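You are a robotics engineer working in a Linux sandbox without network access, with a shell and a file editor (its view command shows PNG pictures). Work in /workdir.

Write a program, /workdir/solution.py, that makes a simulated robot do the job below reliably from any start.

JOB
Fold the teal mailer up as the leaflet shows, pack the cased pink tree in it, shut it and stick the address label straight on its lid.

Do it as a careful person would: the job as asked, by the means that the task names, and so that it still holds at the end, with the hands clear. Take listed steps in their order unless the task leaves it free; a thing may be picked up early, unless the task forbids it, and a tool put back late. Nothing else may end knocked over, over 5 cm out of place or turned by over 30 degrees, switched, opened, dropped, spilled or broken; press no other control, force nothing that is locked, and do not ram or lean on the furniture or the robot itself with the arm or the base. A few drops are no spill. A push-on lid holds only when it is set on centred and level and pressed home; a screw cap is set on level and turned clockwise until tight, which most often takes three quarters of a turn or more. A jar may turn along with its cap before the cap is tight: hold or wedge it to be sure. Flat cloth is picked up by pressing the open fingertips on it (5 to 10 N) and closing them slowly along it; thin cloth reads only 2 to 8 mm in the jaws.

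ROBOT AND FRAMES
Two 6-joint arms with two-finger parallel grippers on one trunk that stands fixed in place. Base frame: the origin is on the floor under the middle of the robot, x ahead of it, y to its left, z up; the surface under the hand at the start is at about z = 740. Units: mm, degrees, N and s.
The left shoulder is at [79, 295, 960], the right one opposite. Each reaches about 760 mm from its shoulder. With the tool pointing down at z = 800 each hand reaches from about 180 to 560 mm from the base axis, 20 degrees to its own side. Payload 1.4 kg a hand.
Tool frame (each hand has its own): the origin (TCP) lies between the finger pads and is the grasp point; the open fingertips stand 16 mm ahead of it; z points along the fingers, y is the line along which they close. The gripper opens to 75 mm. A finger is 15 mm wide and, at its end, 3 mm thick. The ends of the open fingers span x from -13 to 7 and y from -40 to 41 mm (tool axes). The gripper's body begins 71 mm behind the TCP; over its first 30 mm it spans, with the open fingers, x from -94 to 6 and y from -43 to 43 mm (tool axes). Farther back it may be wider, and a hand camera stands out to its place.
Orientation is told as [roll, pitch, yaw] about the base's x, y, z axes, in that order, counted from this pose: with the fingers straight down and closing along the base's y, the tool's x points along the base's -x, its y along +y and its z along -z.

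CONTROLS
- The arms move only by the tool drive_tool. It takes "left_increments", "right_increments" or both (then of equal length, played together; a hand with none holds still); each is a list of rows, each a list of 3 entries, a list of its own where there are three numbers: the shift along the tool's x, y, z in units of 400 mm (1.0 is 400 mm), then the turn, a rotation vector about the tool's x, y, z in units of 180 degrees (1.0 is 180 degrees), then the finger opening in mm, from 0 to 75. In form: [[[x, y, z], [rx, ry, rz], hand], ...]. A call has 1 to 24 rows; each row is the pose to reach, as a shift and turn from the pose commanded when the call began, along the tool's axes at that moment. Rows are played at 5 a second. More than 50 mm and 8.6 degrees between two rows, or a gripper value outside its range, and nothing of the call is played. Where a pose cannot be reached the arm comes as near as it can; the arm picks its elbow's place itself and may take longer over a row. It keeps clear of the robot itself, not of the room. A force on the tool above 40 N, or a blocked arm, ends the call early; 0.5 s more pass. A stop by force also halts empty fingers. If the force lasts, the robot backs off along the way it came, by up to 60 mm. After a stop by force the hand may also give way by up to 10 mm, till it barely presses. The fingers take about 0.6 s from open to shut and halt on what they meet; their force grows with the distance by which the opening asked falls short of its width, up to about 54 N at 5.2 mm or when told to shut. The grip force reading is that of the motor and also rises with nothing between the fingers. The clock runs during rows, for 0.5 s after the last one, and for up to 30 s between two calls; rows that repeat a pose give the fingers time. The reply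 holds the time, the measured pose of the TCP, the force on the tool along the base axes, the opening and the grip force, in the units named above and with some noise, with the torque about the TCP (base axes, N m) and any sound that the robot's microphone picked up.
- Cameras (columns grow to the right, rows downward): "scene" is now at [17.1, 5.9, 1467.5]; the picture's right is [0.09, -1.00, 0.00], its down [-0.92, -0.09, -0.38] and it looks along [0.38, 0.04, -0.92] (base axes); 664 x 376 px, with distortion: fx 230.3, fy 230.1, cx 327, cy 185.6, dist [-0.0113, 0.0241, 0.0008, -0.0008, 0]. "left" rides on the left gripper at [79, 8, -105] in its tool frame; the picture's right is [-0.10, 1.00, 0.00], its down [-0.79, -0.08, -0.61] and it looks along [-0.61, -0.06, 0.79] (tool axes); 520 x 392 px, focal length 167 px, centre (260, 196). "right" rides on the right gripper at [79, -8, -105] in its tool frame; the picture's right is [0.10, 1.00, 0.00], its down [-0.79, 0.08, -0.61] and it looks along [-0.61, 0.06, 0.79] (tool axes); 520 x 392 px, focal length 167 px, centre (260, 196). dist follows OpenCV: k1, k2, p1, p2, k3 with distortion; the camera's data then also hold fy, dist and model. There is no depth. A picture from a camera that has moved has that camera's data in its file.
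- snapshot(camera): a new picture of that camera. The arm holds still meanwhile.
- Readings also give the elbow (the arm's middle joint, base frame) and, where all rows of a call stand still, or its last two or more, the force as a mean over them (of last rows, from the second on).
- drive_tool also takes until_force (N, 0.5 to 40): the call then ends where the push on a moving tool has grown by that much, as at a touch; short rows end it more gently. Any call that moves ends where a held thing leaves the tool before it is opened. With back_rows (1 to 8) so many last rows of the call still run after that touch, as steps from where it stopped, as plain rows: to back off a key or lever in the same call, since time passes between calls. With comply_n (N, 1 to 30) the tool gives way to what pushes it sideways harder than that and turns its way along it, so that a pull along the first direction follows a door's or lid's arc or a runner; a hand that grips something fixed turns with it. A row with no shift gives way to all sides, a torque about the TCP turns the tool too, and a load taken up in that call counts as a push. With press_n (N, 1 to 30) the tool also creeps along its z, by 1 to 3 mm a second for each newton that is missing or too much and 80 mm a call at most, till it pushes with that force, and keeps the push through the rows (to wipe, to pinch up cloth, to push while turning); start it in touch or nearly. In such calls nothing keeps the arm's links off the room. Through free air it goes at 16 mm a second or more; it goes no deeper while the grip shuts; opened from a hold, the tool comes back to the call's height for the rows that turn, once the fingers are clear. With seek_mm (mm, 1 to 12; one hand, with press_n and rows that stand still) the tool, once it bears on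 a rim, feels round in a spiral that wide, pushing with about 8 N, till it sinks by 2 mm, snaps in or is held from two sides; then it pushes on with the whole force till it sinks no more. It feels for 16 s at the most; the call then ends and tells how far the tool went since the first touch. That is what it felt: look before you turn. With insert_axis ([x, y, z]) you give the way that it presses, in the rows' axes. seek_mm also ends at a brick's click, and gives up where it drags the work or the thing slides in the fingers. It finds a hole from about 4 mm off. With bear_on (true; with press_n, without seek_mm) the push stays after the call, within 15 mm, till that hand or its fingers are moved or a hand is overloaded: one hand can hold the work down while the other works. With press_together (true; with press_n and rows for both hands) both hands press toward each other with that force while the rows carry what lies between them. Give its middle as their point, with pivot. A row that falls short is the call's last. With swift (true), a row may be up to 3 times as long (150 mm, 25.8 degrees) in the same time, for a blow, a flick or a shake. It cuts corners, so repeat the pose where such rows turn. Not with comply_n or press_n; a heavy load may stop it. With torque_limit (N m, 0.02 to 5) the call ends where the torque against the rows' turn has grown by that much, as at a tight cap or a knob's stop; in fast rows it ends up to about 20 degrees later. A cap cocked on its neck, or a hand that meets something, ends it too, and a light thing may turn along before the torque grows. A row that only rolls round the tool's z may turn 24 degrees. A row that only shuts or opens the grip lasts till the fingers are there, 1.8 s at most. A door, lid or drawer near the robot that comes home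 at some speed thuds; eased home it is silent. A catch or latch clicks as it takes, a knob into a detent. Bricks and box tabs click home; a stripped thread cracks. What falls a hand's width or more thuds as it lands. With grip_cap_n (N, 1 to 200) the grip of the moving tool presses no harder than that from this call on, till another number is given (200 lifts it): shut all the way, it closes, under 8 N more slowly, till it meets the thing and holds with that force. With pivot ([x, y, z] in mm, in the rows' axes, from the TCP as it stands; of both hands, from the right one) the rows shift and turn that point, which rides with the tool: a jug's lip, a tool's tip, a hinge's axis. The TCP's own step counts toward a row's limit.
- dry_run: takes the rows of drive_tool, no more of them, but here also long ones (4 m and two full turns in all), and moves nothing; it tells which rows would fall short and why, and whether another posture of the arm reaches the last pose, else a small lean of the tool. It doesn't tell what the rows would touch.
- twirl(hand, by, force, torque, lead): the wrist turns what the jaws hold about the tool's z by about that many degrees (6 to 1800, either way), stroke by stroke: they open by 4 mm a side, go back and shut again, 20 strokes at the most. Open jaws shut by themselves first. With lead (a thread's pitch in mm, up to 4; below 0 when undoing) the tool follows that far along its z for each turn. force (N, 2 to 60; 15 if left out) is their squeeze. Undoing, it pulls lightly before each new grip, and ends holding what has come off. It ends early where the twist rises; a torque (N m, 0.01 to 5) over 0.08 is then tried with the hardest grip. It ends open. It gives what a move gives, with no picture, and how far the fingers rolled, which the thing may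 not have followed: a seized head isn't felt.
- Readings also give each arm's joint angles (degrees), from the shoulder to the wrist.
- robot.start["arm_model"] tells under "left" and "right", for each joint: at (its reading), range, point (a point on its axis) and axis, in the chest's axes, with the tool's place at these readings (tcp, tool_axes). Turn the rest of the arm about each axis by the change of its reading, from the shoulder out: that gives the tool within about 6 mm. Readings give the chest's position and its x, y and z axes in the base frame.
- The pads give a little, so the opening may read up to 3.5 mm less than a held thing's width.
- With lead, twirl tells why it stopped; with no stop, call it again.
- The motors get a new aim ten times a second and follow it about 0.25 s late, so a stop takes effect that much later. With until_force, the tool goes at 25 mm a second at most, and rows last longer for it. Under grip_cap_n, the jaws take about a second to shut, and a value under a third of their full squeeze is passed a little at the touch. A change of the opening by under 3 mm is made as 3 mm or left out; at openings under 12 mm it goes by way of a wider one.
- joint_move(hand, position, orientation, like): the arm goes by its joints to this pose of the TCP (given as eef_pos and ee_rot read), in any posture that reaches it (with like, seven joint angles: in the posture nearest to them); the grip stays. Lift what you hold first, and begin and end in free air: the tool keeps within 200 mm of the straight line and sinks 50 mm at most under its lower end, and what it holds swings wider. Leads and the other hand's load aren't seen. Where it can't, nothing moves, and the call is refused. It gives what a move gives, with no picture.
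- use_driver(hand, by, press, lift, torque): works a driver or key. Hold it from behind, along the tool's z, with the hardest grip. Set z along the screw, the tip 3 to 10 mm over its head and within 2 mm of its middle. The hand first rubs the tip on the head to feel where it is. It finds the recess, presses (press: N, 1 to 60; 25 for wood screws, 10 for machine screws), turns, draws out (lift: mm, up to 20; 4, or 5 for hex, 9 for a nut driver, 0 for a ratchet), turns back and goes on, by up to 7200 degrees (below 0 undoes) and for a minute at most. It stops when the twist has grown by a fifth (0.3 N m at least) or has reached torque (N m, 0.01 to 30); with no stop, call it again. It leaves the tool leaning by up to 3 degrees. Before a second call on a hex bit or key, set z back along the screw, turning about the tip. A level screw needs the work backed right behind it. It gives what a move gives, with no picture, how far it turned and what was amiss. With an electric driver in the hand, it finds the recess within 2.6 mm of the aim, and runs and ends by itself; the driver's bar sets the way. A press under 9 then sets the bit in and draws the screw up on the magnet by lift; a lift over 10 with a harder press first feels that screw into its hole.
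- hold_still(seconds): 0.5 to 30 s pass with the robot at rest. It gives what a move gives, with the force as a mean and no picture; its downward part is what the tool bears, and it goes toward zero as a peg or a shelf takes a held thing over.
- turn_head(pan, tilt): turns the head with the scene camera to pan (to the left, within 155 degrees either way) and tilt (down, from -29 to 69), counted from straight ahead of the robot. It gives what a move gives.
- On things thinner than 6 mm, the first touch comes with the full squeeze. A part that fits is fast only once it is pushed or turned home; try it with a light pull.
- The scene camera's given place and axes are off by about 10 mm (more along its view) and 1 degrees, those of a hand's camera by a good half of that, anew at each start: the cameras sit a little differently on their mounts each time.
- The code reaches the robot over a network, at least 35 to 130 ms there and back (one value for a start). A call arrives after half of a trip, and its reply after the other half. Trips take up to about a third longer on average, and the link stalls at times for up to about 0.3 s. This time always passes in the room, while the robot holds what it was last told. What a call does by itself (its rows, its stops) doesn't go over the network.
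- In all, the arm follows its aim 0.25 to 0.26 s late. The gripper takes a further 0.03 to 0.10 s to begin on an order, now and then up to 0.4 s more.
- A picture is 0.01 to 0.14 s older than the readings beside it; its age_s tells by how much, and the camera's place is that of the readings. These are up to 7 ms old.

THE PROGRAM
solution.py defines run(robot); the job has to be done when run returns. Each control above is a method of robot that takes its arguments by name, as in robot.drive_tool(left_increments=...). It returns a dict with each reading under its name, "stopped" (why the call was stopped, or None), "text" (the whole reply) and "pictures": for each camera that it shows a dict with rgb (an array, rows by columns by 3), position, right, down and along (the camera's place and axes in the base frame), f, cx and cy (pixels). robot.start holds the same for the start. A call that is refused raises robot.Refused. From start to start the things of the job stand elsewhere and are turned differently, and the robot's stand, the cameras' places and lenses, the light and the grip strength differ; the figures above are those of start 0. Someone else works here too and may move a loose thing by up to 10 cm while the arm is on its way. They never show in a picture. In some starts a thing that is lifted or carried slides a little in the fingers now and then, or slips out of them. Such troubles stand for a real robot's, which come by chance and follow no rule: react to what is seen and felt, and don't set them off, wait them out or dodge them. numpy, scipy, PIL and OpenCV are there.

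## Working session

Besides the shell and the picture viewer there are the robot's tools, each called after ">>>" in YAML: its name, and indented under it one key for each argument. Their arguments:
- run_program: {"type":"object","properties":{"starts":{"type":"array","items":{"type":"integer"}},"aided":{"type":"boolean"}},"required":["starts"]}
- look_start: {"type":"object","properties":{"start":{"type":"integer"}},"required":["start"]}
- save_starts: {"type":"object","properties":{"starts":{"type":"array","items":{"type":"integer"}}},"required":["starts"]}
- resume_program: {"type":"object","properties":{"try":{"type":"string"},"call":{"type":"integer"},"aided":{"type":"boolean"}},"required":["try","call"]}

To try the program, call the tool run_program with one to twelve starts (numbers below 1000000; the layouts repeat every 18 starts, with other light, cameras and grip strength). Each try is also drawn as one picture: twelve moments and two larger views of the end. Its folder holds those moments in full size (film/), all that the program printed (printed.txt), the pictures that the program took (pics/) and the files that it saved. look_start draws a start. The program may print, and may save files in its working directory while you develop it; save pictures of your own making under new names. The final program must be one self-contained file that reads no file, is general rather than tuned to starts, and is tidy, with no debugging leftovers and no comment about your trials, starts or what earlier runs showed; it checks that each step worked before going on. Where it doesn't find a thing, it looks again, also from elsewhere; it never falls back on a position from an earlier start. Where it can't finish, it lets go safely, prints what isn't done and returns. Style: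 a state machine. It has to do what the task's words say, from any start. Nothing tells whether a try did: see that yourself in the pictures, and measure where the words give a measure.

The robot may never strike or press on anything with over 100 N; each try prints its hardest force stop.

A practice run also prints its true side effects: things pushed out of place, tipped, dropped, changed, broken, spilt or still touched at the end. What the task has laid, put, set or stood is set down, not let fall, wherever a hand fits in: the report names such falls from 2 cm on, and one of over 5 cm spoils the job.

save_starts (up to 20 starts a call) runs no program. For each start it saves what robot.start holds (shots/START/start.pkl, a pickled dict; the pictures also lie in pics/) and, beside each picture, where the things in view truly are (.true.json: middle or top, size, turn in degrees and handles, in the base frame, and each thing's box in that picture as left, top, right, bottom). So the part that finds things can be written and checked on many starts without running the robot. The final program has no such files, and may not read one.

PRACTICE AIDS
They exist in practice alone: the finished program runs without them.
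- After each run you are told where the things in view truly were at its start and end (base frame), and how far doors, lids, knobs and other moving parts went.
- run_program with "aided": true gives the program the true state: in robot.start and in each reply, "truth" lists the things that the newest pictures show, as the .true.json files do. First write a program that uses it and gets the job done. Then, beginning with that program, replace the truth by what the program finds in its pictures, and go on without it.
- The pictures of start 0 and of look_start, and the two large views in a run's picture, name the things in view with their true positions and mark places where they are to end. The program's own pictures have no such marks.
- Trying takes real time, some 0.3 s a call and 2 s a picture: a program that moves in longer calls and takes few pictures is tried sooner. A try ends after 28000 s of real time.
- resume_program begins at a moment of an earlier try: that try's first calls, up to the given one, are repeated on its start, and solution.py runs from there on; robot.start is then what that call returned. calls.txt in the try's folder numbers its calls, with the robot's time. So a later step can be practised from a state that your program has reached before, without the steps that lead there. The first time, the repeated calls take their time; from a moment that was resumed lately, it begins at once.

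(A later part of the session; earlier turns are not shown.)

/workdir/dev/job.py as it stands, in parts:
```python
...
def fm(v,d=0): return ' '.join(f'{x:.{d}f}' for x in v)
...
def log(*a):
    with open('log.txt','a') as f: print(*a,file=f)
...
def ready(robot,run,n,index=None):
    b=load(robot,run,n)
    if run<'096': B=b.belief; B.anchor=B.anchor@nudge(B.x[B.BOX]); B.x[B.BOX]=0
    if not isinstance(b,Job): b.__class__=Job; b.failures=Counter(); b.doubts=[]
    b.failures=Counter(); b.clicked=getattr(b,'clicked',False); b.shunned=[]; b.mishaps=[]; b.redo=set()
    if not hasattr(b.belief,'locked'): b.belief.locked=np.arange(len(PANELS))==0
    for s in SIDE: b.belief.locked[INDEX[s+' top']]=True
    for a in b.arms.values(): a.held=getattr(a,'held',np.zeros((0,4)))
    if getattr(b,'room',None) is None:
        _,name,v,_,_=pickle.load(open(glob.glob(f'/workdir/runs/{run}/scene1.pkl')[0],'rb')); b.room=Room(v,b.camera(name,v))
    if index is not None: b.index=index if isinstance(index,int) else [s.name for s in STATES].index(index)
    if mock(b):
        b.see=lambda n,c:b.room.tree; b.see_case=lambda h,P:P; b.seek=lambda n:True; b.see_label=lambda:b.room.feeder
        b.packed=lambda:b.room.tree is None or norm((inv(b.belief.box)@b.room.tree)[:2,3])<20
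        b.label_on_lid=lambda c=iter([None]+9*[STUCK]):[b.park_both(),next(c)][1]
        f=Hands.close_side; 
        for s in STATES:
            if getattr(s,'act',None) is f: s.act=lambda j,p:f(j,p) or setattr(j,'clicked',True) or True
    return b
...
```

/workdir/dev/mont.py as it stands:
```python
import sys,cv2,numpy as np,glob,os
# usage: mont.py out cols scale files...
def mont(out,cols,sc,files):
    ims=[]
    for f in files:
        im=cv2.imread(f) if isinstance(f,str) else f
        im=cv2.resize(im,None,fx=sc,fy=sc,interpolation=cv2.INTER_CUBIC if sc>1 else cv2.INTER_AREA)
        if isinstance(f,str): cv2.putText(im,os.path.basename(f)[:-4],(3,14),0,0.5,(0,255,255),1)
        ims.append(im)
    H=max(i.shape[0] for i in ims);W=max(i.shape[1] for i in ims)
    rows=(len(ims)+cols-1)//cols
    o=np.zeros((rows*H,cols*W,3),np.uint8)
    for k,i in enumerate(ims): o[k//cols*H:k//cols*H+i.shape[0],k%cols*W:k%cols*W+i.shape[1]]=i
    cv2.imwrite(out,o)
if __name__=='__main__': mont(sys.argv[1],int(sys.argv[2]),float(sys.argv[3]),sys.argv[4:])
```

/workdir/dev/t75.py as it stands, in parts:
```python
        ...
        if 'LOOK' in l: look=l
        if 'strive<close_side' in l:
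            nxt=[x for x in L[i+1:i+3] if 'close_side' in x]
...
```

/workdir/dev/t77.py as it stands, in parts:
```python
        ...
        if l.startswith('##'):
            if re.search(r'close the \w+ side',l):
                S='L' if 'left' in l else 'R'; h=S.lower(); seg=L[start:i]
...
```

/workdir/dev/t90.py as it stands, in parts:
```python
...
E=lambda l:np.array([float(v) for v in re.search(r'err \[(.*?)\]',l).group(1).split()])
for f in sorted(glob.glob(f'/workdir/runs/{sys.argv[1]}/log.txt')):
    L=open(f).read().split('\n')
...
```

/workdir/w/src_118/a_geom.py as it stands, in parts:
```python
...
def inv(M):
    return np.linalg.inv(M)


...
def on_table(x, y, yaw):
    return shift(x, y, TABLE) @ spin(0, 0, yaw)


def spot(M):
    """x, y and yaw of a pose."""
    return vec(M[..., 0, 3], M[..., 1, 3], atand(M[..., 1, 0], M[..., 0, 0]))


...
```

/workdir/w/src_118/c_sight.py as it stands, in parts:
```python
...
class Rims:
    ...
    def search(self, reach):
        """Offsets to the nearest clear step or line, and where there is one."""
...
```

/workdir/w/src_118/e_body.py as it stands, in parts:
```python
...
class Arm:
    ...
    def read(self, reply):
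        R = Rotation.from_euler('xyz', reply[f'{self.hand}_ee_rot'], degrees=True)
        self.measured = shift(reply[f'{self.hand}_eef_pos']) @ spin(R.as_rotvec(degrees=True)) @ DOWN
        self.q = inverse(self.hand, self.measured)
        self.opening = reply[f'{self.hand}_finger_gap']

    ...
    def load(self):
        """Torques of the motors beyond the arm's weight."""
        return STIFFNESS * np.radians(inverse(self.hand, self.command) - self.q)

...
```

```bash
cd /workdir; cat dev/h.py; python3 dev/mont.py /tmp/m2.png 2 1.0 runs/118_start145/fit556.jpg runs/118_start145/fit569.jpg runs/118_start150/fit539.jpg runs/118_start150/fit550.jpg
```

```text
"development harness: logging, checkpoints, truth"
import sys,pickle,os,time,glob,copy; sys.path[:0]=['/workdir/src','/workdir/dev']
from e_body import *
import e_body
np.set_printoptions(precision=1,suppress=True,linewidth=220)
class Logged:
    def __init__(s,robot,n=0): s.r=robot; s.n=n; s.start=robot.start; s.Refused=robot.Refused; s.truth={}; s.last=robot.start; s.note(robot.start); s.t0=time.time(); s.fresh=[]
    def note(s,r):
        s.fresh=[t['name'] for t in r.get('truth',[])]+(s.fresh if r.get('pictures') and s.__dict__.get('seen') else []); s.seen=bool(r.get('pictures'))
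        for t in r.get('truth',[]): s.truth[t['name']]=t
    def __getattr__(s,k):
        f=getattr(s.r,k)
        def g(**a):
            s.n+=1; r=f(**a); s.note(r)
            if 'time_s' in r: s.last=r
            for l in r['text'].split('\n'):
                if any(w in l for w in('reach','sound','heard','click','thud')): print('  !!',s.n,l[:200])
            if r.get('stopped'): print('  STOP',s.n,r['stopped'])
            return r
        return g
def short(n): return n.replace('teal mailer ','').replace('left ','L').replace('right ','R').replace(' wall','').replace('wall ','').replace(' flap','').replace('lid wing','wing').replace('front ear','fear').replace('back ear','bear')
def tr(b,tag=''):
    R=b.robot; T=R.truth; B=b.belief
    est={short(p.name):a for p,a in zip(PANELS,B.folds)}
    tru={short(n):(t['now'],n in R.fresh) for n,t in T.items() if 'now' in t}
    if ONLY: print(R.n,tag,'|',*[f"{n} {tru[n][0]:.0f}" for n in ONLY if n in tru],*([] if not (m:=T.get('teal mailer')) else [f"box {m['centre'][0]:.0f} {m['centre'][1]:.0f} {wrap(m['yaw']+90):.0f} t{m['tilt']}"])); return
    s=' '.join(f"{n} {tru[n][0]:.0f}/{a:.0f}" if tru.get(n,(0,0))[1] else f"{n} ?/{a:.0f}" for n,a in est.items() if max(abs(tru[n][0]) if tru.get(n,(0,0))[1] else 0,abs(a))>2.5)
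    m=T.get('teal mailer') if 'teal mailer' in R.fresh else None
    print(R.n,tag,'|',s,'|',(f"box {m['centre']} {wrap(m['yaw']+90):.0f} tilt {m['tilt']}" if m else ''),'est',spot(B.box))
def tip(b,h,tag='',at=TIP):
    M=inv(b.belief.box)@b.tool(h); A=inv(b.belief.box)@b.aim(h); r=b.robot.last
    print(b.robot.n,tag,h[0],'tip',apply(M,at),'err',apply(M,at)-apply(A,at),'F',np.array(r.get(h+'_mean force',r[h+'_ft_force'])),'gap',r[h+'_finger_gap'],r[h+'_grasp_force'])
def draw(fit,z=2):
    ims=[]; k=0
    for r in fit.rims:
        im=cv2.resize(r.view.rgb[...,::-1].clip(0,255).astype(np.uint8),None,fx=z,fy=z,interpolation=cv2.INTER_CUBIC)
        for u,g,l in zip(r.pixels,fit.agrees[k:],r.is_line): cv2.circle(im,tuple(int(v) for v in (u+.5)*z),1 if z>1 else 0,((255,255,255) if l else (0,255,255)) if g else (255,0,255) if l else (0,0,255),-1)
        k+=len(r.panel); ims.append(np.pad(im,((0,392*z-len(im)),(0,0),(0,0))))
    return np.hstack(ims)
_look=Body.look
def look(s,*cameras,guesses=(),views=None):
    R=s.robot
    if not isinstance(R,Logged): return _look(s,*cameras,guesses=guesses,views=views)
    if getattr(R.r,'mock',0) is True: return NoFit()
    views=views or {c:s.snapshot(c) for c in cameras}
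    room=s.room; s.robot=s.room=None; pickle.dump((s,None,views,R.truth,R.fresh,list(guesses)),open(f'fit{R.n:03d}.pkl','wb')); s.robot=R; s.room=room
    t=time.process_time(); f=_look(s,guesses=guesses,views=views)
    cv2.imwrite(f'fit{R.n:03d}.jpg',draw(f))
    with open('log.txt','a') as o: print(R.n,'LOOK',*views,f'{f.share:.2f}',f.agrees.sum(),f'{time.process_time()-t:.1f}s',errs(s.belief,R.truth,R.fresh),file=o)
    if f.share<.6: print('   fit',R.n,*views,f'{f.share:.2f}',f.agrees.sum())
    return f
def errs(B,T,fresh,least=3):
    tru={short(n):t['now'] for n,t in T.items() if 'now' in t and n in fresh}
    return ' '.join(f"{n} {'?' if t is None else round(t)}/{a:.0f}" for p,a in zip(PANELS,B.folds) for n in [short(p.name)] for t in [tru.get(n)] if max(abs(a),abs(t or 0))>least)+' box '+' '.join(f'{v:.0f}' for v in spot(B.box))
VERB=[1]
Body.look=look
def mark(b,tag=''):
    if getattr(b.robot.r,'mock',0) is True: return
    R=b.robot; b.robot=None; pickle.dump(b,open(f'ck{R.n}.pkl','wb')); b.robot=R; print('## mark',R.n,tag,f"t={R.last.get('time_s',0):.0f} real={time.time()-R.t0:.0f}")
def load(robot,run,n):
    f=glob.glob(f'/workdir/runs/{run}/ck{n}.pkl')+glob.glob(f'/workdir/runs/{run}/fit{n:03d}.pkl'); b=pickle.load(open(f[0],'rb'))
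    if isinstance(b,tuple): b=b[0]
    b.robot=Logged(robot,n); return b
Arm.contact=TIP
class Refused(Exception): pass
class Mock:
    "perfectly tracking robot without pictures"
    Refused=Refused; mock=True; case=False; thin=2.2
    def __init__(s): s.start=pickle.load(open('/workdir/shots/8/start.pkl','rb')); s.t=0; s.rows=[]; s.b=None; s.cmd={h:Arm(h,s.start).command for h in SIDE}; s.gap={h:75 for h in SIDE}
    def reply(s):
        r={'time_s':s.t,'stopped':None,'text':''}
        for h in SIDE:
            M=s.cmd[h]
            if s.b and norm(s.b.arms[h].force)>0: M=forward(h,s.b.arms[h].goal)
            r.update({h+'_eef_pos':M[:3,3],h+'_ee_rot':Rotation.from_matrix((M@DOWN)[:3,:3]).as_euler('xyz',degrees=True),h+'_finger_gap':max(s.gap[h],50 if s.case else s.thin),h+'_ft_force':[0,0,0],h+'_grasp_force':0})
        return r
    def hold_still(s,seconds): s.t+=seconds; return s.reply()
    def turn_head(s,**k): return s.reply()
    def snapshot(s,camera):
        p=dict(s.start['pictures'][camera])
        if camera in SIDE:
            C=s.cmd[camera]@Arm(camera,s.start).given_mount; p.update(position=C[:3,3],right=C[:3,0],down=C[:3,1],along=C[:3,2])
        return {'pictures':{camera:p},'text':''}
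    def drive_tool(s,**k):
        if 'grip_cap_n' in k: s.case=k['grip_cap_n'] in (18,14); s.thin=.4 if k['grip_cap_n']==20 else 2.2
        for h in SIDE:
            R=k.get(h+'_increments')
            if not R: continue
            assert len(R)<=24
            M=np.array([s.cmd[h]@shift(np.array(r[0])*400)@spin(np.array(r[1])*180) for r in R]); q=inverse(h,M)
            c,rad=arm_balls(h,q,np.array([r[2] for r in R])); d=(off_trunk(c)-rad).min()
            if s.b:
                cl=s.b.clearance(h,s.b.arms[h].goal,R[-1][2])
                if cl[1:3].min()<-2 or cl[4]<-8: print('  MOCK clear',h,cl)
            if joint_margin(q).min()<1.5 or d<8: print('  MOCK limit',h,joint_margin(q).min().round(1),'plate',d.round(1),q[joint_margin(q).argmin()])
            s.cmd[h]=M[-1]; s.gap[h]=R[-1][2]
        s.t+=.2*len(R or k.get('left_increments'))+.5; return s.reply()
class NoFit:
    share=1.;good=True;agrees=np.ones(99,bool);rims=None;change=np.zeros(23);gain=np.zeros((59,23));prior=spread=np.eye(23)
    def support(s,n): return 50,50
_load=load
def load(robot,run,n):
    b=_load(robot,run,n)
    if getattr(robot,'mock',0) is True: robot.b=b; robot.cmd={h:b.arms[h].command for h in SIDE}
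    return b
def sol(mod): open('/workdir/solution.py','w').write(f"import sys; sys.path.insert(0,'/workdir/dev')\nfrom {mod} import run\n")
def upgrade(b,cls): b.__class__=cls; return b
def snap(b,tag=''): b.snapshot('scene'); tr(b,tag)
ONLY=[]

_vi=View.__init__
def vi(s,p): _vi(s,p); s.pic=p
View.__init__=vi
View.__getstate__=lambda s:{'pic':s.pic} if hasattr(s,'pic') else s.__dict__
View.__setstate__=lambda s,d:vi(s,d['pic']) if len(d)==1 else s.__dict__.update(d)
```

View /tmp/m2.png

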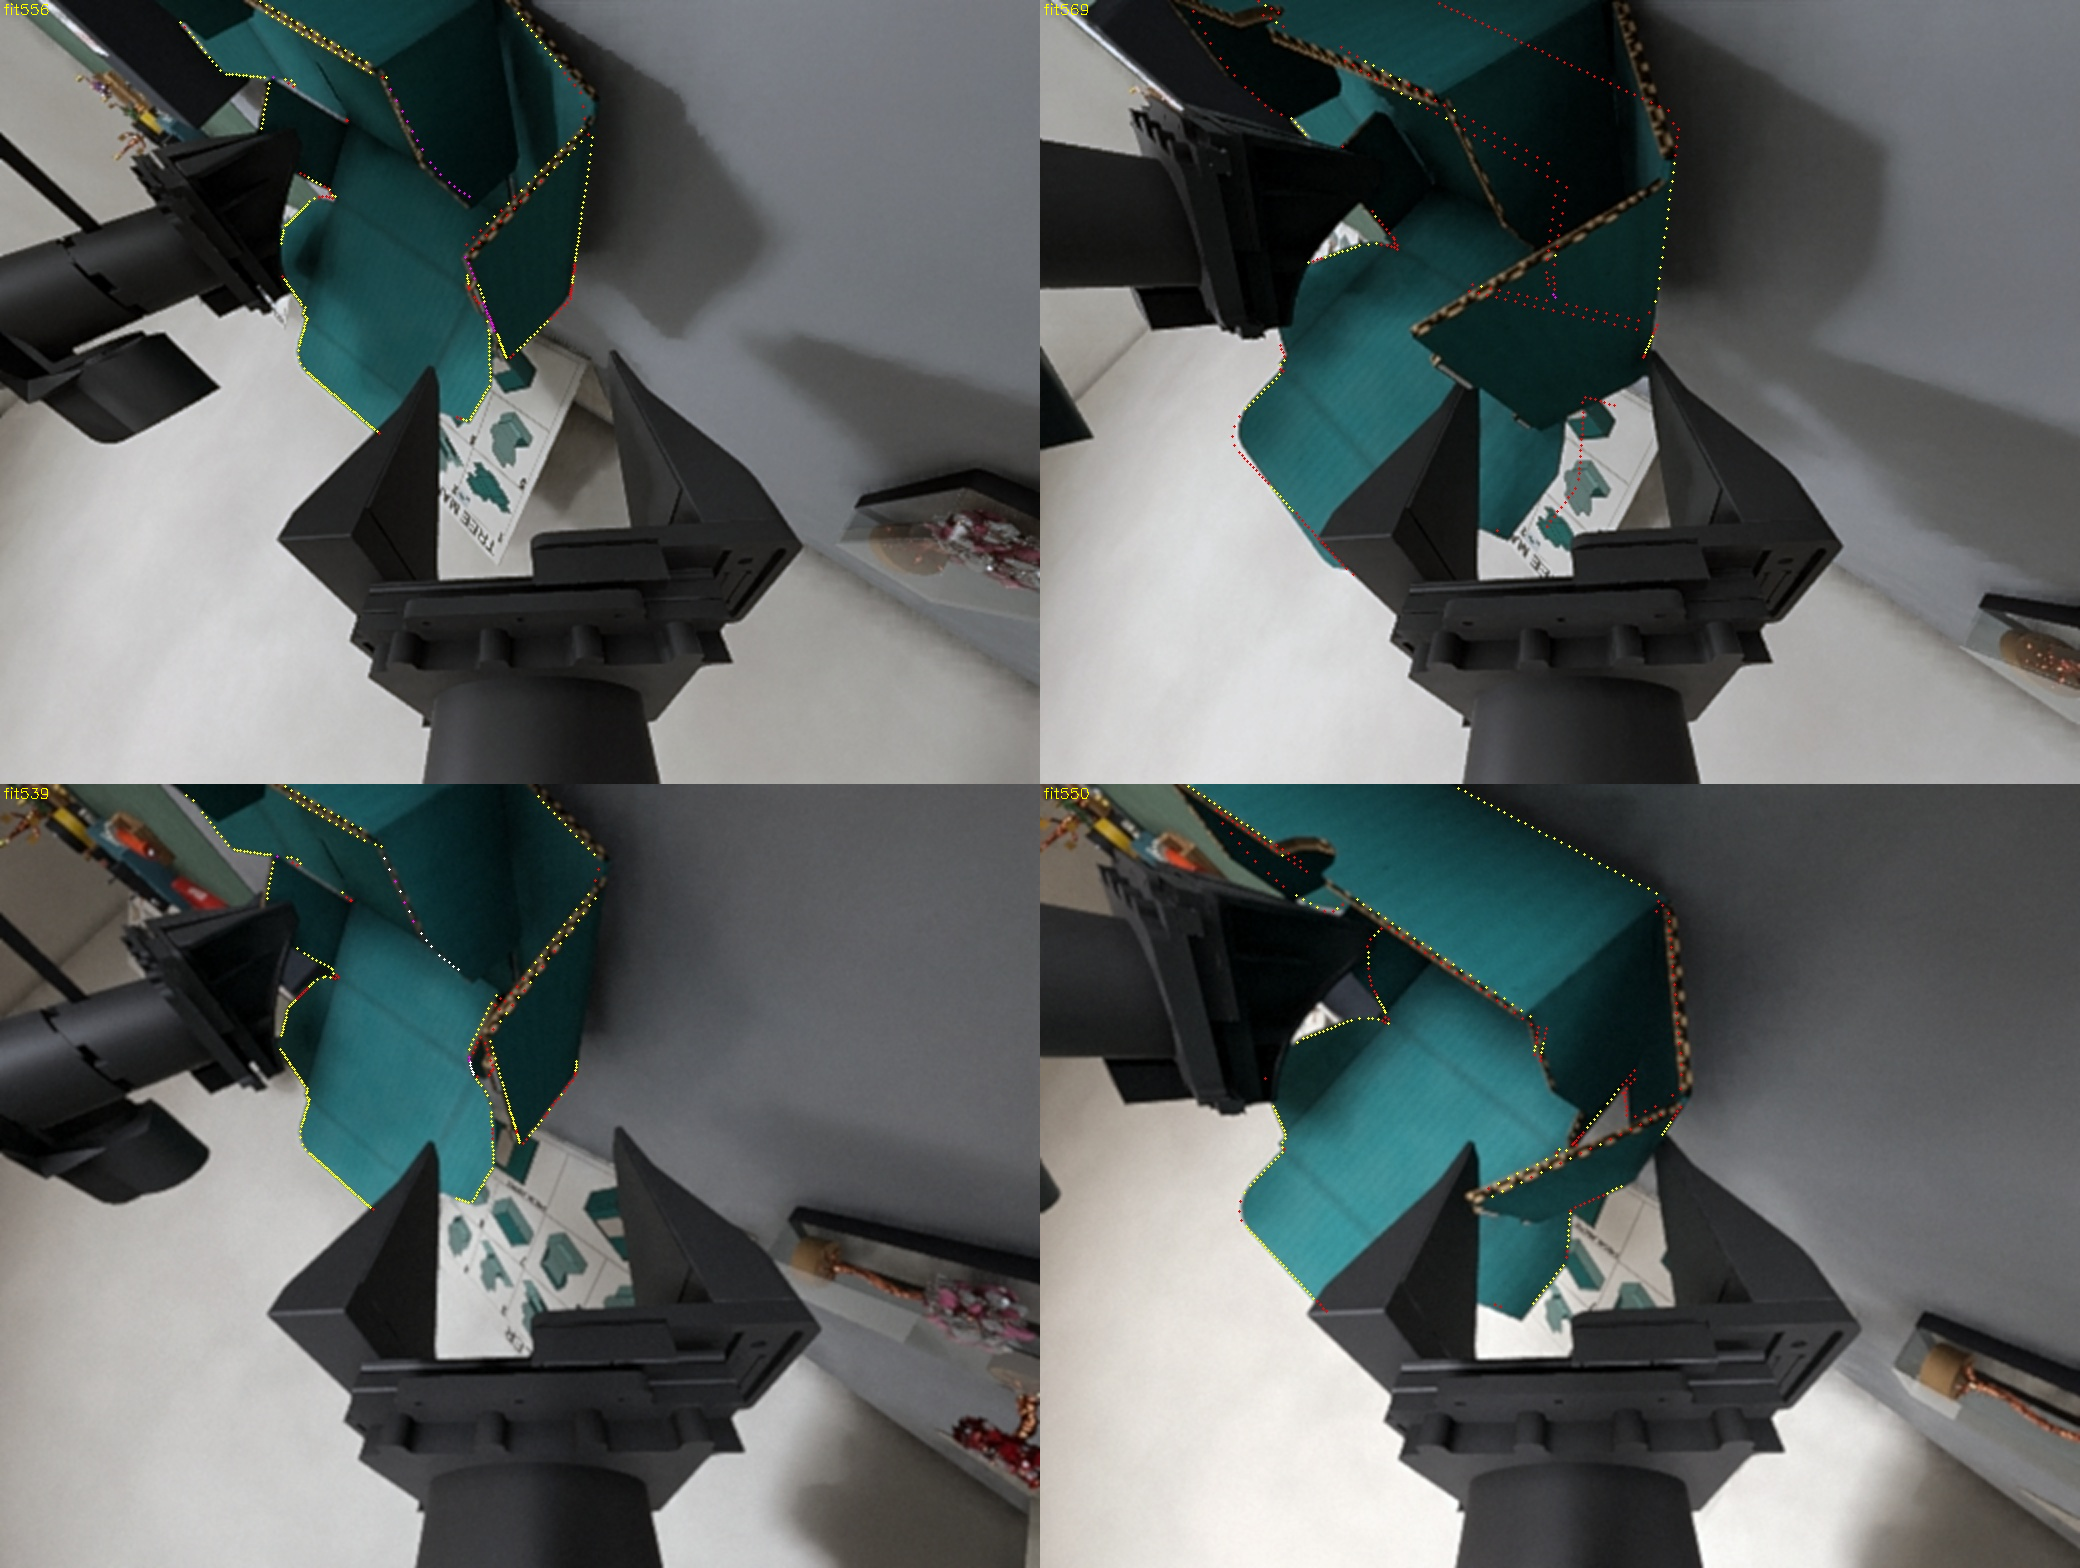

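```bash
cd /workdir/dev; export OMP_NUM_THREADS=1 OPENBLAS_NUM_THREADS=1; cat > t91.py <<'E'
"true box pose through the looks of each side close"
from job import *
import re
for d in sorted(sum((glob.glob('/workdir/runs/'+p) for p in sys.argv[1:]),[])):
    if not os.path.exists(d+'/log.txt'): continue
    L=open(d+'/log.txt').read().split('\n'); start=0; cnt=0
    for i,l in enumerate(L):
        if l.startswith('##'):
            if re.search(r'close the \w+ side',l) and cnt<3:
                cnt+=1
                seg=L[start:i]; out=[]; first=None
                k=next((j for j,x in enumerate(seg) if 'close_side' in x),None)
                if k is not None:
                    idx=[j for j,x in enumerate(seg) if 'LOOK' in x]; pre=[j for j in idx if j<k][-1:]; post=[j for j in idx if j>k][:2]
                    for j in pre+post:
                        n=int(seg[j].split()[0]); b,_,v,T,fresh,_=pickle.load(open(f'{d}/fit{n:03d}.pkl','rb'))
                        m=T['teal mailer']; P=on_table(m['centre'][0],m['centre'][1],m['yaw']+90)
                        first=P if first is None else first
                        S='left' if 'left' in l else 'right'
                        o=next((t['now'] for nme,t in T.items() if S in nme and 'outer' in nme and nme in fresh),None)
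                        sh=re.search(r' (0\.\d\d) ',seg[j])[1]
                        out.append(f"{n} {sh} [{fm(spot(inv(first)@P))}]{'' if 'teal mailer' in fresh else '?'} t{m['tilt']} o{o and round(o)}")
                    print(d.split('/')[-1].replace('start',''),S[0],' | '.join(out),l.split()[-1])
            start=i+1
E
python3 t91.py '113_*' '115_*' '118_*'
```

```text
113_45 l 798 0.77 [0 0 0] t0 o24 | 811 0.63 [-1 -3 1] t0 o42 | 851 0.67 [-13 1 5] t1 o90 True
113_45 r 931 0.74 [0 0 0] t0 o26 | 960 0.73 [-1 -4 -1] t0 o90 | 968 0.82 [-2 -3 0] t0 oNone True
113_47 l 523 0.79 [0 -0 0] t0 o27 | 532 0.77 [-2 -5 0] t0 o40 | 574 0.79 [-8 2 2] t0 oNone True
113_47 r 670 0.75 [-0 0 0] t0 o24 | 701 0.78 [-0 -2 -1] t0 o90 | 709 0.84 [1 -2 0] t0 o90 True
113_48 l 614 0.78 [0 -0 0] t0 o23 | 626 0.63 [-1 -10 1] t2 o25 | 665 0.72 [-9 -4 4] t0 oNone True
113_48 r 763 0.71 [0 -0 0] t0 o26 | 798 0.76 [2 -1 0] t0 o90 | 806 0.76 [1 -2 -1] t0 oNone True
113_49 l 578 0.72 [0 0 0] t0 o24 | 587 0.78 [-8 -10 5] t0 o33 | 618 0.69 [-20 -4 9] t0 o90 True
113_49 r 698 0.80 [0 -0 -0] t0 o22 | 731 0.92 [-3 -3 -1] t0 o90 | 739 0.85 [-3 -3 -1] t0 oNone True
115_115 l 567 0.74 [0 0 0] t0 o24 | 577 0.79 [-2 -7 1] t0 o51 | 615 0.83 [-11 3 4] t1 o90 True
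115_115 r 690 0.75 [0 0 -0] t0 o19 | 724 0.96 [1 -0 -1] t0 o90 | 732 0.87 [1 -0 -1] t0 oNone True
115_120 l 678 0.76 [-0 0 0] t0 o20 | 690 0.61 [1 -6 2] t1 o49 | 716 0.77 [-1 -8 3] t0 o90 True
115_120 r 796 0.76 [0 0 0] t0 o29 | 831 0.85 [1 -1 0] t0 o90 | 839 0.78 [1 -1 0] t0 oNone True
115_131 l 519 0.83 [0 -0 -0] t0 o24 | 532 0.74 [-9 -9 5] t0 o49 TROUBLE
115_131 l 575 0.84 [0 -0 0] t0 o29 | 588 0.79 [-2 -4 0] t0 o56 TROUBLE
115_131 l 614 0.78 [0 -0 -0] t0 o45 | 625 0.75 [-1 -4 -0] t0 o57 | 671 0.72 [-12 6 2] t1 oNone False
115_51 l 775 0.77 [0 -0 0] t0 o24 | 787 0.53 [-0 -5 2] t3 o49 | 834 0.65 [-3 -2 3] t0 oNone True
115_51 r 932 0.73 [0 0 0] t0 o25 | 968 0.84 [1 -0 -1] t0 o90 | 976 0.83 [-0 -2 -1] t0 oNone True
118_131 l 761 0.75 [0 0 -0] t0 o26 | 771 0.71 [-5 -5 -0] t1 o52 | 813 0.56 [-11 -3 2] t0 oNone False
118_131 l 831 0.82 [0 -0 -0] t0 o90 | 844 0.76 [1 -3 1] t0 o90 | 882 0.85 [-6 1 2] t0 o90 False
118_131 l 919 0.79 [0 0 0] t0 o90 | 931 0.82 [-1 -1 0] t0 o90 | 954 0.85 [0 -1 0] t0 o90 True
118_145 l 556 0.74 [0 0 0] t0 o22 | 569 0.23 [-12 -17 9] t0 o44 TROUBLE
118_145 l 631 0.68 [0 0 -0] t0 o33 | 644 0.74 [-1 -6 2] t0 o58 | 687 0.61 [-30 2 9] t1 o90 True
118_145 r 783 0.68 [-0 0 0] t0 o0 TROUBLE
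118_150 l 539 0.81 [0 0 -0] t0 o19 | 550 0.57 [-2 -3 -0] t2 o50 TROUBLE
118_150 l 598 0.83 [0 0 0] t0 o49 | 608 0.74 [0 -2 1] t0 o61 | 648 0.67 [1 1 -1] t0 oNone False
118_150 l 684 0.80 [0 0 -0] t0 o48 | 693 0.77 [0 -2 2] t0 o60 | 733 0.71 [-1 8 -0] t1 oNone True
118_158 l 604 0.74 [0 0 0] t0 o22 | 614 0.64 [-3 -5 2] t3 o49 | 657 0.82 [-4 1 3] t0 oNone True
118_158 r 731 0.78 [0 0 -0] t0 o25 | 764 0.79 [-2 -1 -1] t0 o90 | 772 0.84 [-2 -3 -1] t0 o90 True
```

```bash
cd /workdir; f(){ awk -v a=$2 -v b=$3 '$1>=a && $1<=b' runs/$1/log.txt | grep -v "^[0-9]* r " | sed -e 's/<close_side//; s/rot \[[^]]*\] //' | cut -c1-200; }; f 118_start150 598 656; echo; f 118_start158 604 678
```

```text
598 LOOK left 0.83 377 0.6s front ?/80 back 66/67 lid -1/-3 tuck ?/4 Lfear 79/77 Lbear ?/81 Louter 49/49 Ltop 48/52 Linner 63/62 Rfear 80/81 Rbear 77/77 Rinner 24/24 Rwing 0/4 box 493 -106 -6
599 l [-20.6 158.7 96.5] err [-0.6 -0.9 2.0] F [5 -0 -1] gap 75>74.8 0N settle<approach
600 l [-21.2 128.2 59.3] err [-1.1 0.6 2.0] F [4 -2 -2] gap 75>74.8 0N close_side<fold
601 l [-20.0 126.9 57.3] err [-0.0 -0.7 0.0] F [3 -2 -2] gap 75>74.8 0N settle
602 l [-21.8 131.1 52.9] err [-1.7 -0.2 1.4] F [5 -1 -2] gap 75>74.8 0N close_side<fold
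603 l [-21.7 118.8 41.0] err [-1.6 -0.0 2.5] F [6 -2 -2] gap 75>74.8 0N close_side<fold
604 l [-22.4 110.5 44.8] err [-2.3 0.8 -1.6] F [0 -1 1] gap 75>74.8 0N strive
605 l [-23.5 100.5 52.5] err [-3.4 -2.4 1.4] F [4 -2 1] gap 75>74.8 0N strive
608 LOOK left 0.74 322 0.7s front ?/79 back ?/90 Lfear 82/78 Lbear 87/81 Louter 61/64 Ltop 45/52 Linner 60/53 Rfear 80/80 Rbear 78/75 Rinner 24/27 box 492 -108 -6
609 l [-23.6 90.8 57.7] err [-3.6 -4.6 2.9] F [4 -2 1] gap 75>74.8 1N strive
610 l [-24.7 87.9 58.1] err [-4.3 -0.1 1.1] F [7 -4 -0] gap 75>74.8 0N strive
611 l [-24.9 80.2 58.7] err [-4.2 0.5 1.1] F [8 -5 -2] gap 75>74.8 0N strive
612 l [-24.9 80.1 58.4] err [-4.3 0.4 0.7] F [8 -5 -2] gap 75>74.8 1N reach
613 l [-25.5 88.5 47.9] err [-3.7 -1.5 -0.4] F [2 -2 -1] gap 48>48.0 0N reach
614 l [-26.0 88.2 48.1] err [-4.1 -2.2 1.1] F [5 -4 -1] gap 46>45.0 0N reach
615 l [-25.5 90.7 46.0] err [-3.6 0.2 0.7] F [11 -10 -1] gap 46>45.0 0N reach
616 l [-24.6 91.5 33.8] err [-2.8 -2.5 1.5] F [11 -8 -3] gap 46>45.0 0N reach
617 l [-25.2 93.1 33.7] err [-3.5 -0.8 1.4] F [9 -6 -3] gap 39>38.5 1N reach
618 l [-23.5 94.5 27.0] err [-1.8 -4.6 3.7] F [1 -0 -5] gap 39>38.2 0N reach
619 l [-24.2 96.8 25.4] err [-2.5 -2.4 2.1] F [5 -3 -5] gap 29>30.0 8N reach
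620 l [-24.8 98.8 27.3] err [-3.1 -8.9 4.0] F [5 -5 -6] gap 29>29.8 6N reach
621 l [-24.0 101.2 27.8] err [-2.3 -6.5 4.5] F [10 -8 -7] gap 20>24.0 15N reach
622 l [-24.5 102.1 27.4] err [-2.9 -5.4 4.1] F [10 -8 -7] gap 20>22.0 13N reach
623 l [-24.3 102.8 26.8] err [-2.6 -4.8 3.5] F [12 -9 -8] gap 20>21.0 7N reach
624 l [-22.0 106.7 26.5] err [-0.3 -3.9 2.8] F [2 -1 -3] gap 22>20.2 3N reach
625 l [-22.3 108.5 26.0] err [-0.6 -2.2 2.2] F [9 -6 -2] gap 0>11.2 17N close_side<fold
626 l [-22.0 112.3 20.4] err [-0.8 4.8 -2.1] F [-1 3 1] gap 0>10.5 22N reach
627 l [-22.2 112.4 20.2] err [-1.0 4.8 -2.3] F [4 -0 1] gap 0>10.5 18N close_side<fold
628 l [-25.3 110.7 22.1] err [-3.0 -0.3 -11.2] F [3 -3 -13] gap 0>8.8 14N reach
629 l [-26.1 111.7 26.5] err [-3.8 -1.6 -11.7] F [5 -6 -18] gap 0>13.8 19N reach
630 l [-32.3 114.5 15.4] err [-6.1 2.8 -11.2] F [-2 2 2] gap 22>21.0 0N close_side<fold
631 l [-30.3 113.4 15.0] err [-8.0 1.8 -8.8] F [-0 1 -0] gap 22>21.0 0N reach
632 l [-28.0 113.6 18.5] err [-5.7 2.0 -5.2] F [5 -4 -1] gap 0>10.0 25N close_side<fold
633 l [-31.5 119.2 7.0] err [-9.3 9.9 -15.5] F [-1 3 5] gap 0>9.8 24N reach
634 l [-31.4 119.3 7.0] err [-9.2 10.0 -15.5] F [-1 3 5] gap 0>9.8 24N close_side<fold
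635 l [-35.5 117.3 8.9] err [-11.5 2.2 -24.4] F [6 -5 -10] gap 0>8.8 20N reach
636 l [-34.2 115.0 12.5] err [-10.2 -2.5 -25.7] F [9 -11 -14] gap 0>14.5 12N reach
637 l [-35.4 116.0 9.2] err [-1.1 1.0 -3.3] F [6 -4 0] gap 22>21.5 1N close_side<fold
638 l [-32.0 116.2 12.4] err [-8.6 3.0 -11.3] F [1 -1 1] gap 22>21.5 1N reach
639 l [-30.9 117.0 15.6] err [-7.5 3.8 -8.1] F [1 -1 -1] gap 0>11.5 16N close_side<fold
640 l [-35.3 120.9 6.0] err [-12.0 10.5 -16.5] F [-1 4 4] gap 0>9.5 33N reach
641 l [-35.3 121.0 6.1] err [-12.0 10.6 -16.4] F [-1 3 4] gap 0>9.5 32N close_side<fold
642 l [-38.5 119.2 7.7] err [-13.7 2.6 -25.6] F [2 -2 -10] gap 0>8.5 28N reach
643 l [-35.4 110.2 10.8] err [-10.5 -8.8 -27.4] F [10 -12 -14] gap 0>12.8 17N reach
644 l [-36.1 110.8 8.9] err [-0.7 0.6 -1.8] F [7 -6 -0] gap 22>22.8 0N close_side<fold
645 l [-35.8 110.0 8.6] err [0.3 -0.9 -0.4] F [2 -1 0] gap 22>22.8 0N close_side<fold
646 l [-35.9 109.7 8.7] err [0.2 -1.1 -0.3] F [2 -1 0] gap 24>22.8 0N close_side<fold
647 l [-23.0 101.6 141.2] err [-0.3 0.5 0.9] F [10 -8 5] gap 66>66.0 0N close_side<fold
648 LOOK left 0.67 300 4.0s front ?/81 back 92/93 lid -1/-10 tuck 0/4 Lfear ?/74 Lbear ?/86 Louter ?/50 Ltop 50/52 Linner 65/64 Rfear 80/79 Rbear 76/77 Router 1/-3 Rinner 24/33 box 494 -106 -8
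649 l [-240.1 526.0 259.5] err [-0.2 1.9 1.6] F [-2 -4 -4] gap 66>66.0 0N travel<park
656 LOOK scene left right 0.86 1142 9.3s front ?/81 back ?/75 lid ?/-7 Lfear ?/76 Lbear ?/79 Louter ?/49 Ltop ?/52 Linner ?/63 Lwing ?/-5 Rfear 80/80 Rbear ?/77 Rinner 24/27 box 494 -106 -8

604 LOOK left 0.74 402 0.8s front ?/81 back 60/62 Lfear 79/87 Lbear 74/76 Louter 22/24 Ltop 59/67 Linner 18/7 Rfear 78/79 Rbear 77/77 Rinner 24/26 Rwing 5/2 box 423 -49 10
605 l [-18.5 176.1 72.9] err [1.5 0.2 0.3] F [0 -1 -1] gap 75>75.1 0N settle<approach
606 l [-19.1 143.5 35.6] err [0.9 0.4 -0.6] F [-3 -1 -0] gap 75>75.1 0N close_side<fold
607 l [-20.0 146.5 28.7] err [0.0 -0.0 -1.7] F [-2 1 1] gap 75>75.1 0N close_side<fold
608 l [-19.1 134.9 17.0] err [0.9 1.1 -0.6] F [-3 -1 -1] gap 75>75.1 0N close_side<fold
609 l [-20.5 125.3 24.1] err [-0.5 0.5 -1.6] F [-2 -0 3] gap 75>75.1 0N strive
610 l [-20.2 116.1 38.4] err [-0.1 0.0 -1.5] F [-3 -1 5] gap 75>75.1 0N strive
611 l [-21.5 103.4 52.0] err [-1.4 -1.4 2.0] F [1 -3 1] gap 75>75.1 0N strive
614 LOOK left 0.64 286 2.1s front ?/86 back ?/91 lid ?/-4 tuck ?/11 Lfear 79/106 Lbear 87/76 Louter 49/49 Ltop 59/67 Linner 18/2 Rfear 78/39 Rbear 79/74 Router 2/-6 Rinner 24/33 Rwing 5/2 box 427 -59 
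615 l [-23.9 94.7 52.8] err [-3.9 2.2 -2.9] F [-1 -3 -1] gap 75>75.1 0N strive
616 l [-26.0 82.9 54.7] err [-5.9 2.8 -2.9] F [3 -5 -1] gap 75>75.1 0N strive
617 l [-25.8 82.2 54.8] err [-6.1 1.7 -2.8] F [1 -4 -1] gap 75>75.1 0N strive
618 l [-25.9 82.0 54.9] err [-6.1 1.0 -2.8] F [-0 -2 -1] gap 75>75.1 0N strive
619 l [-25.4 83.1 54.4] err [-5.7 2.0 -3.2] F [2 -3 -0] gap 75>75.1 0N reach
620 l [-23.6 89.1 49.0] err [-2.0 -1.2 0.8] F [-0 -1 -1] gap 48>57.4 0N reach
621 l [-23.4 92.1 46.7] err [-1.8 1.3 -0.2] F [-0 -2 -1] gap 46>45.5 0N reach
622 l [-23.3 93.3 48.5] err [-1.8 2.8 3.2] F [2 -6 -3] gap 46>45.5 0N reach
623 l [-23.4 93.1 48.6] err [-1.9 3.5 3.3] F [0 -3 -4] gap 46>45.5 1N reach
624 l [-23.3 93.2 47.8] err [-1.8 3.7 2.5] F [1 -2 -4] gap 46>45.5 0N reach
625 l [-22.4 93.1 37.4] err [-1.0 -0.1 5.1] F [-1 2 -8] gap 46>45.5 0N reach
626 l [-23.2 95.9 33.9] err [-1.8 2.8 1.6] F [-0 0 -7] gap 39>39.1 1N reach
627 l [-22.9 96.1 21.0] err [-1.6 -2.2 -2.3] F [0 0 -6] gap 39>38.9 1N reach
628 l [-20.7 101.6 22.4] err [0.0 0.0 0.0] F [0 0 0] gap 29>29.0 3N reach
629 l [-25.3 100.1 17.6] err [-3.9 1.8 -5.7] F [2 -4 -3] gap 29>28.7 2N reach
630 l [-25.7 104.6 18.3] err [-4.1 -2.6 -5.0] F [4 -9 -3] gap 29>29.0 2N reach
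631 l [-22.1 110.2 20.2] err [0.0 0.0 0.0] F [0 0 0] gap 20>19.1 3N reach
632 l [-23.8 110.3 18.6] err [-2.2 3.2 -4.8] F [-1 -1 -1] gap 20>19.1 3N reach
633 l [-22.1 110.1 18.2] err [-1.4 -1.2 -5.6] F [-4 7 0] gap 22>22.3 1N reach
634 l [-22.9 111.9 20.7] err [-2.2 0.6 -3.1] F [1 -1 -1] gap 0>11.9 17N close_side<fold
635 l [-21.6 122.2 13.6] err [-1.0 13.7 -8.9] F [-6 10 3] gap 0>9.6 19N reach
636 l [-21.7 122.0 13.6] err [-1.1 13.5 -8.9] F [-6 10 3] gap 0>9.9 13N close_side<fold
637 l [-25.4 121.1 15.2] err [-3.5 4.5 -18.1] F [-2 -2 -9] gap 0>9.0 10N reach
638 l [-27.8 110.3 19.2] err [-6.0 -8.6 -19.0] F [-1 -1 -14] gap 0>14.8 17N reach
639 l [-29.5 111.2 14.2] err [-1.7 0.8 -5.0] F [0 -0 1] gap 22>22.0 1N close_side<fold
640 l [-25.7 111.4 13.3] err [-4.9 0.2 -10.4] F [-1 2 2] gap 22>22.0 1N reach
641 l [-23.5 112.2 18.7] err [-2.6 1.1 -5.1] F [-2 0 -0] gap 0>11.0 20N close_side<fold
642 l [-23.1 124.2 9.2] err [-2.4 15.6 -13.4] F [-6 9 6] gap 0>9.6 31N reach
643 l [-23.1 124.2 9.2] err [-2.4 15.6 -13.4] F [-6 9 6] gap 0>9.6 32N close_side<fold
644 l [-27.3 123.2 11.0] err [-5.3 6.0 -22.3] F [0 -5 -7] gap 0>8.7 26N reach
645 l [-29.0 112.7 15.0] err [-7.0 -6.9 -23.2] F [-2 -2 -12] gap 0>15.4 15N reach
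646 l [-30.8 114.5 12.7] err [-1.8 1.7 -2.3] F [-2 1 -0] gap 22>21.5 0N close_side<fold
647 l [-26.1 114.5 14.3] err [-5.7 2.6 -9.4] F [-3 5 1] gap 22>21.5 0N reach
648 l [-24.6 114.0 17.2] err [-4.2 2.1 -6.6] F [-4 5 0] gap 0>12.2 17N close_side<fold
649 l [-24.1 123.3 9.3] err [-3.9 13.7 -13.2] F [-4 7 6] gap 0>9.9 23N reach
650 l [-24.1 123.4 9.3] err [-3.9 13.8 -13.2] F [-4 7 6] gap 0>9.9 23N close_side<fold
651 l [-29.8 122.3 11.5] err [-7.8 5.0 -21.8] F [-2 1 -8] gap 0>9.0 16N reach
652 l [-31.3 121.4 15.8] err [-9.3 1.8 -22.4] F [-1 -3 -13] gap 0>16.8 20N reach
653 l [-32.1 123.4 14.8] err [-0.8 2.0 -1.0] F [2 -4 -0] gap 22>21.8 0N close_side<fold
654 l [-33.5 122.4 14.6] err [-1.4 -1.0 -0.2] F [-1 2 -0] gap 22>21.8 0N close_side<fold
655 l [-33.2 123.3 14.5] err [-1.0 -0.1 -0.3] F [-1 1 -0] gap 24>24.9 0N close_side<fold
656 l [-22.7 106.6 138.9] err [-1.4 -0.8 -1.4] F [-3 3 -0] gap 66>65.8 0N close_side<fold
657 LOOK left 0.82 271 3.7s front 83/84 back 91/93 lid -2/-4 Lfear ?/94 Lbear ?/75 Louter ?/91 Ltop 74/67 Linner ?/114 Rfear 76/77 Rbear 80/83 Rinner 24/33 Rwing 5/6 box 418 -48 13
658 l [27.0 501.6 254.5] err [5.2 0.4 -3.2] F [-16 -4 -10] gap 66>65.8 0N travel<park
665 LOOK scene left right 0.90 1192 8.1s front ?/83 back ?/93 lid ?/-3 Lfear ?/96 Lbear ?/91 Louter ?/95 Ltop ?/80 Linner ?/100 Rfear 75/76 Rbear ?/78 Rinner 24/25 Rwing 5/5 box 420 -47 13
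668 LOOK right 0.91 124 0.2s front 83/84 back 91/92 Lfear 90/96 Lbear ?/91 Louter 90/91 Ltop 75/80 Linner 104/100 Rfear 75/76 Rbear 77/78 Rinner ?/25 Rwing 5/5 box 420 -47 13
678 LOOK scene left right 0.90 1223 4.3s front ?/83 back ?/86 lid ?/-3 Lfear ?/99 Lbear ?/95 Louter ?/93 Ltop ?/80 Linner ?/92 Rfear 75/75 Rbear ?/77 Rinner 24/25 Rwing ?/5 box 420 -47 13
```

```bash
cd /workdir; cat src/b_mailer.py | sed -n 1,102p; grep -n "FINGER\|^HEEL\|^TIP\|^PAD" src/a_geom.py src/e_body.py src/f_plan.py | head -20
```

```text
import cv2
from a_geom import *

# ---------------------------------------------------------------------------
# The mailer. Its frame lies on the table under the middle of its bottom, x toward the lid.
# ---------------------------------------------------------------------------

CARD, WALL = 2.6, 60.5   # thickness of the card, height of a finished side


class Panel:
    """A flat piece of card that turns about a crease on its parent; angles count from flat."""

    def __init__(self, name, parent, pivot, axis, outline, holes=()):
        self.name, self.parent = name, parent
        self.pivot, self.axis = np.array([*pivot, CARD / 2]), np.array([*axis, 0.0])
        self.rings = [np.array(ring, float) for ring in (outline, *holes)]
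        hull = cv2.convexHull(self.rings[0].astype(np.float32))[:, 0].astype(float)
        step = unit(np.roll(hull, -1, 0) - hull)
        normal = np.c_[step[:, 1], -step[:, 0]]
        self.sides = np.c_[normal, 0 * hull[:, 0], -(normal * hull).sum(1)]
        self.planes = np.vstack([(0, 0, 1, -CARD), (0, 0, -1, 0), self.sides])
        self.corners = np.c_[hull, np.full(len(hull), CARD / 2)]


def cut_blank():
    def both(half):
        return half + [(x, -y) for x, y in half[::-1]]

    def arc(x, y, r, angles):
        return [(x + r * cosd(a), y + r * sind(a)) for a in angles]

    slots = [[(a * 18.6, b * 78.2), (a * 43.3, b * 78.2), (a * 43.3, b * 82.9), (a * 18.6, b * 82.9)]
             for a in (1, -1) for b in (1, -1)]
    notch, round_end = arc(-116.6, 0, 11, (15, 40, 65, 90)), arc(265.5, 54, 17, (90, 67, 45, 22, 0))
    panels = [
        Panel('bottom', None, (0, 0), (0, 0), both([(-59, 88), (59, 88)]), slots),
        Panel('front', 'bottom', (-59, 0), (0, 1), both(notch + [(-116.6, 84.7), (-59, 84.7)])),
        Panel('back', 'bottom', (59, 0), (0, -1), both([(59, 84.7), (117, 84.7)])),
        Panel('lid', 'back', (117, 0), (0, -1), both([(117, 76.5), (231.5, 76.5)])),
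        Panel('tuck', 'lid', (231.5, 0), (0, -1), both([(231.5, 71)] + round_end))]
    ear = [(61.9, 84.7), (61.9, 134), (65.5, 138.1), (98, 138.1), (107.8, 123), (111.8, 112), (114.5, 84.7)]
    wing = [(119, 76.5), (121.7, 87.5), (126.3, 95), (131.5, 100.8), (168, 124.9), (207.6, 124.7), (224.6, 76.5)]
    for side, s in SIDE.items():
        for name, parent, crease, outline in (
                ('front ear', 'front', 84.7, [(-x, y) for x, y in ear]),
                ('back ear', 'back', 84.7, ear),
                ('outer', 'bottom', 88.2, [(-59.2, 88), (-59.2, 145.5), (59.2, 145.5), (59.2, 88)]),
                ('top', f'{side} outer', 146.1, [(-55.3, 145.5), (-55.3, 152.5), (55.3, 152.5), (55.3, 145.5)]),
                ('inner', f'{side} top', 153, [(-55.3, 152.5), (-52.5, 208.5), (52.5, 208.5), (55.3, 152.5)]),
                ('wing', 'lid', 76.5, wing)):
            panels.append(Panel(f'{side} {name}', parent, (0, s * crease), (s, 0),
                                [(x, s * y) for x, y in outline]))
    return panels


PANELS = cut_blank()
INDEX = {panel.name: i for i, panel in enumerate(PANELS)}
RIDES_ON = np.eye(len(PANELS), dtype=bool)
for _i, _panel in enumerate(PANELS[1:], 1):
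    RIDES_ON[_i] |= RIDES_ON[INDEX[_panel.parent]]


def folded(folds):
    """Poses of all panels, each from its place in the flat blank, for these crease angles."""
    own = (shift([p.pivot for p in PANELS]) @ spin(np.array([p.axis for p in PANELS]) * folds[:, None])
           @ shift([-p.pivot for p in PANELS]))
    for i, panel in enumerate(PANELS[1:], 1):
        own[i] = own[INDEX[panel.parent]] @ own[i]
    return own


def card_distance(frames, points, panels=PANELS):
    """Distance from points to each panel, the panels first."""
    result = []
    for panel in panels:
        M = frames[INDEX[panel.name]]
        local = (points - M[:3, 3]).reshape(-1, 3) @ M[:3, :3]
        beside = beyond(panel.sides, local)
        above = abs(local[..., 2] - CARD / 2) - CARD / 2
        result.append(np.hypot(np.maximum(beside, 0), np.maximum(above, 0)))
    return np.reshape(result, (len(panels), *points.shape[:-1]))


def rim_samples(step=3.0):
    """Points along the rims of the panels, with their outward normals, panels and rings."""
    rows = []
    for i, panel in enumerate(PANELS):
        for r, ring in enumerate(panel.rings):
            ends = np.roll(ring, -1, 0)
            outward = np.sign((ring[:, 0] * ends[:, 1] - ring[:, 1] * ends[:, 0]).sum()) * (-1 if r else 1)
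            for a, b in zip(ring, ends):
                length, t = norm(b - a), unit(b - a)
                count = max(1, int((length - 2) / step))
                for d in (np.arange(count) + 0.5) / count * max(length - 2, 0) + min(1, length / 2):
                    rows.append((*(a + t * d), 0, outward * t[1], -outward * t[0], 0, i, r))
    rows = np.array(rows)
    return rows[:, :3], rows[:, 3:6], rows[:, 6].astype(int), rows[:, 7] > 0


RIM, RIM_NORMAL, RIM_PANEL, RIM_IN_SLOT = rim_samples()
RIM_ON_CREASE = (card_distance(folded(np.zeros(len(PANELS))), RIM + 0.9 * RIM_NORMAL) == 0).any(0)
src/a_geom.py:196:TIP, HEEL, PAD = np.array([-1, 0, 16.0]), np.array([5, 0, 16.0]), np.array([-5, 0, 0.0])
src/a_geom.py:205:FINGER_BALLS = np.array([(x, y, z, r) for z, y, r, xs in (
src/a_geom.py:216:FINGERS = 2 * len(FINGER_BALLS)
src/a_geom.py:217:RADII = np.concatenate([FINGER_BALLS, FINGER_BALLS, BODY_BALLS, *ARM_BALLS])[:, 3]
src/a_geom.py:218:HAND_BALLS = FINGERS + len(BODY_BALLS)
src/a_geom.py:222:    fingers = [carry(M @ shift(0, s * np.asarray(gap) / 2, 0), FINGER_BALLS[:, :3] * (1, s, 1)) for s in (1, -1)]
src/f_plan.py:12:FINGER_DEPTH = np.tile(16 - FINGER_BALLS[:, 2], 2)
src/f_plan.py:13:ROOM_NEEDED = np.r_[np.interp(FINGER_DEPTH, (3, 11, 22, 68), (-3, -1.5, 0, 4)), np.full(len(BODY_BALLS), 6),
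src/f_plan.py:17:TIP_CORNERS = np.array([(x, y, 16.0) for x in (-8, 6) for y in (-1.7, 1.7)])
src/f_plan.py:103:            card[[INDEX[name] for name in touching if i], :, :FINGERS] = 99
```

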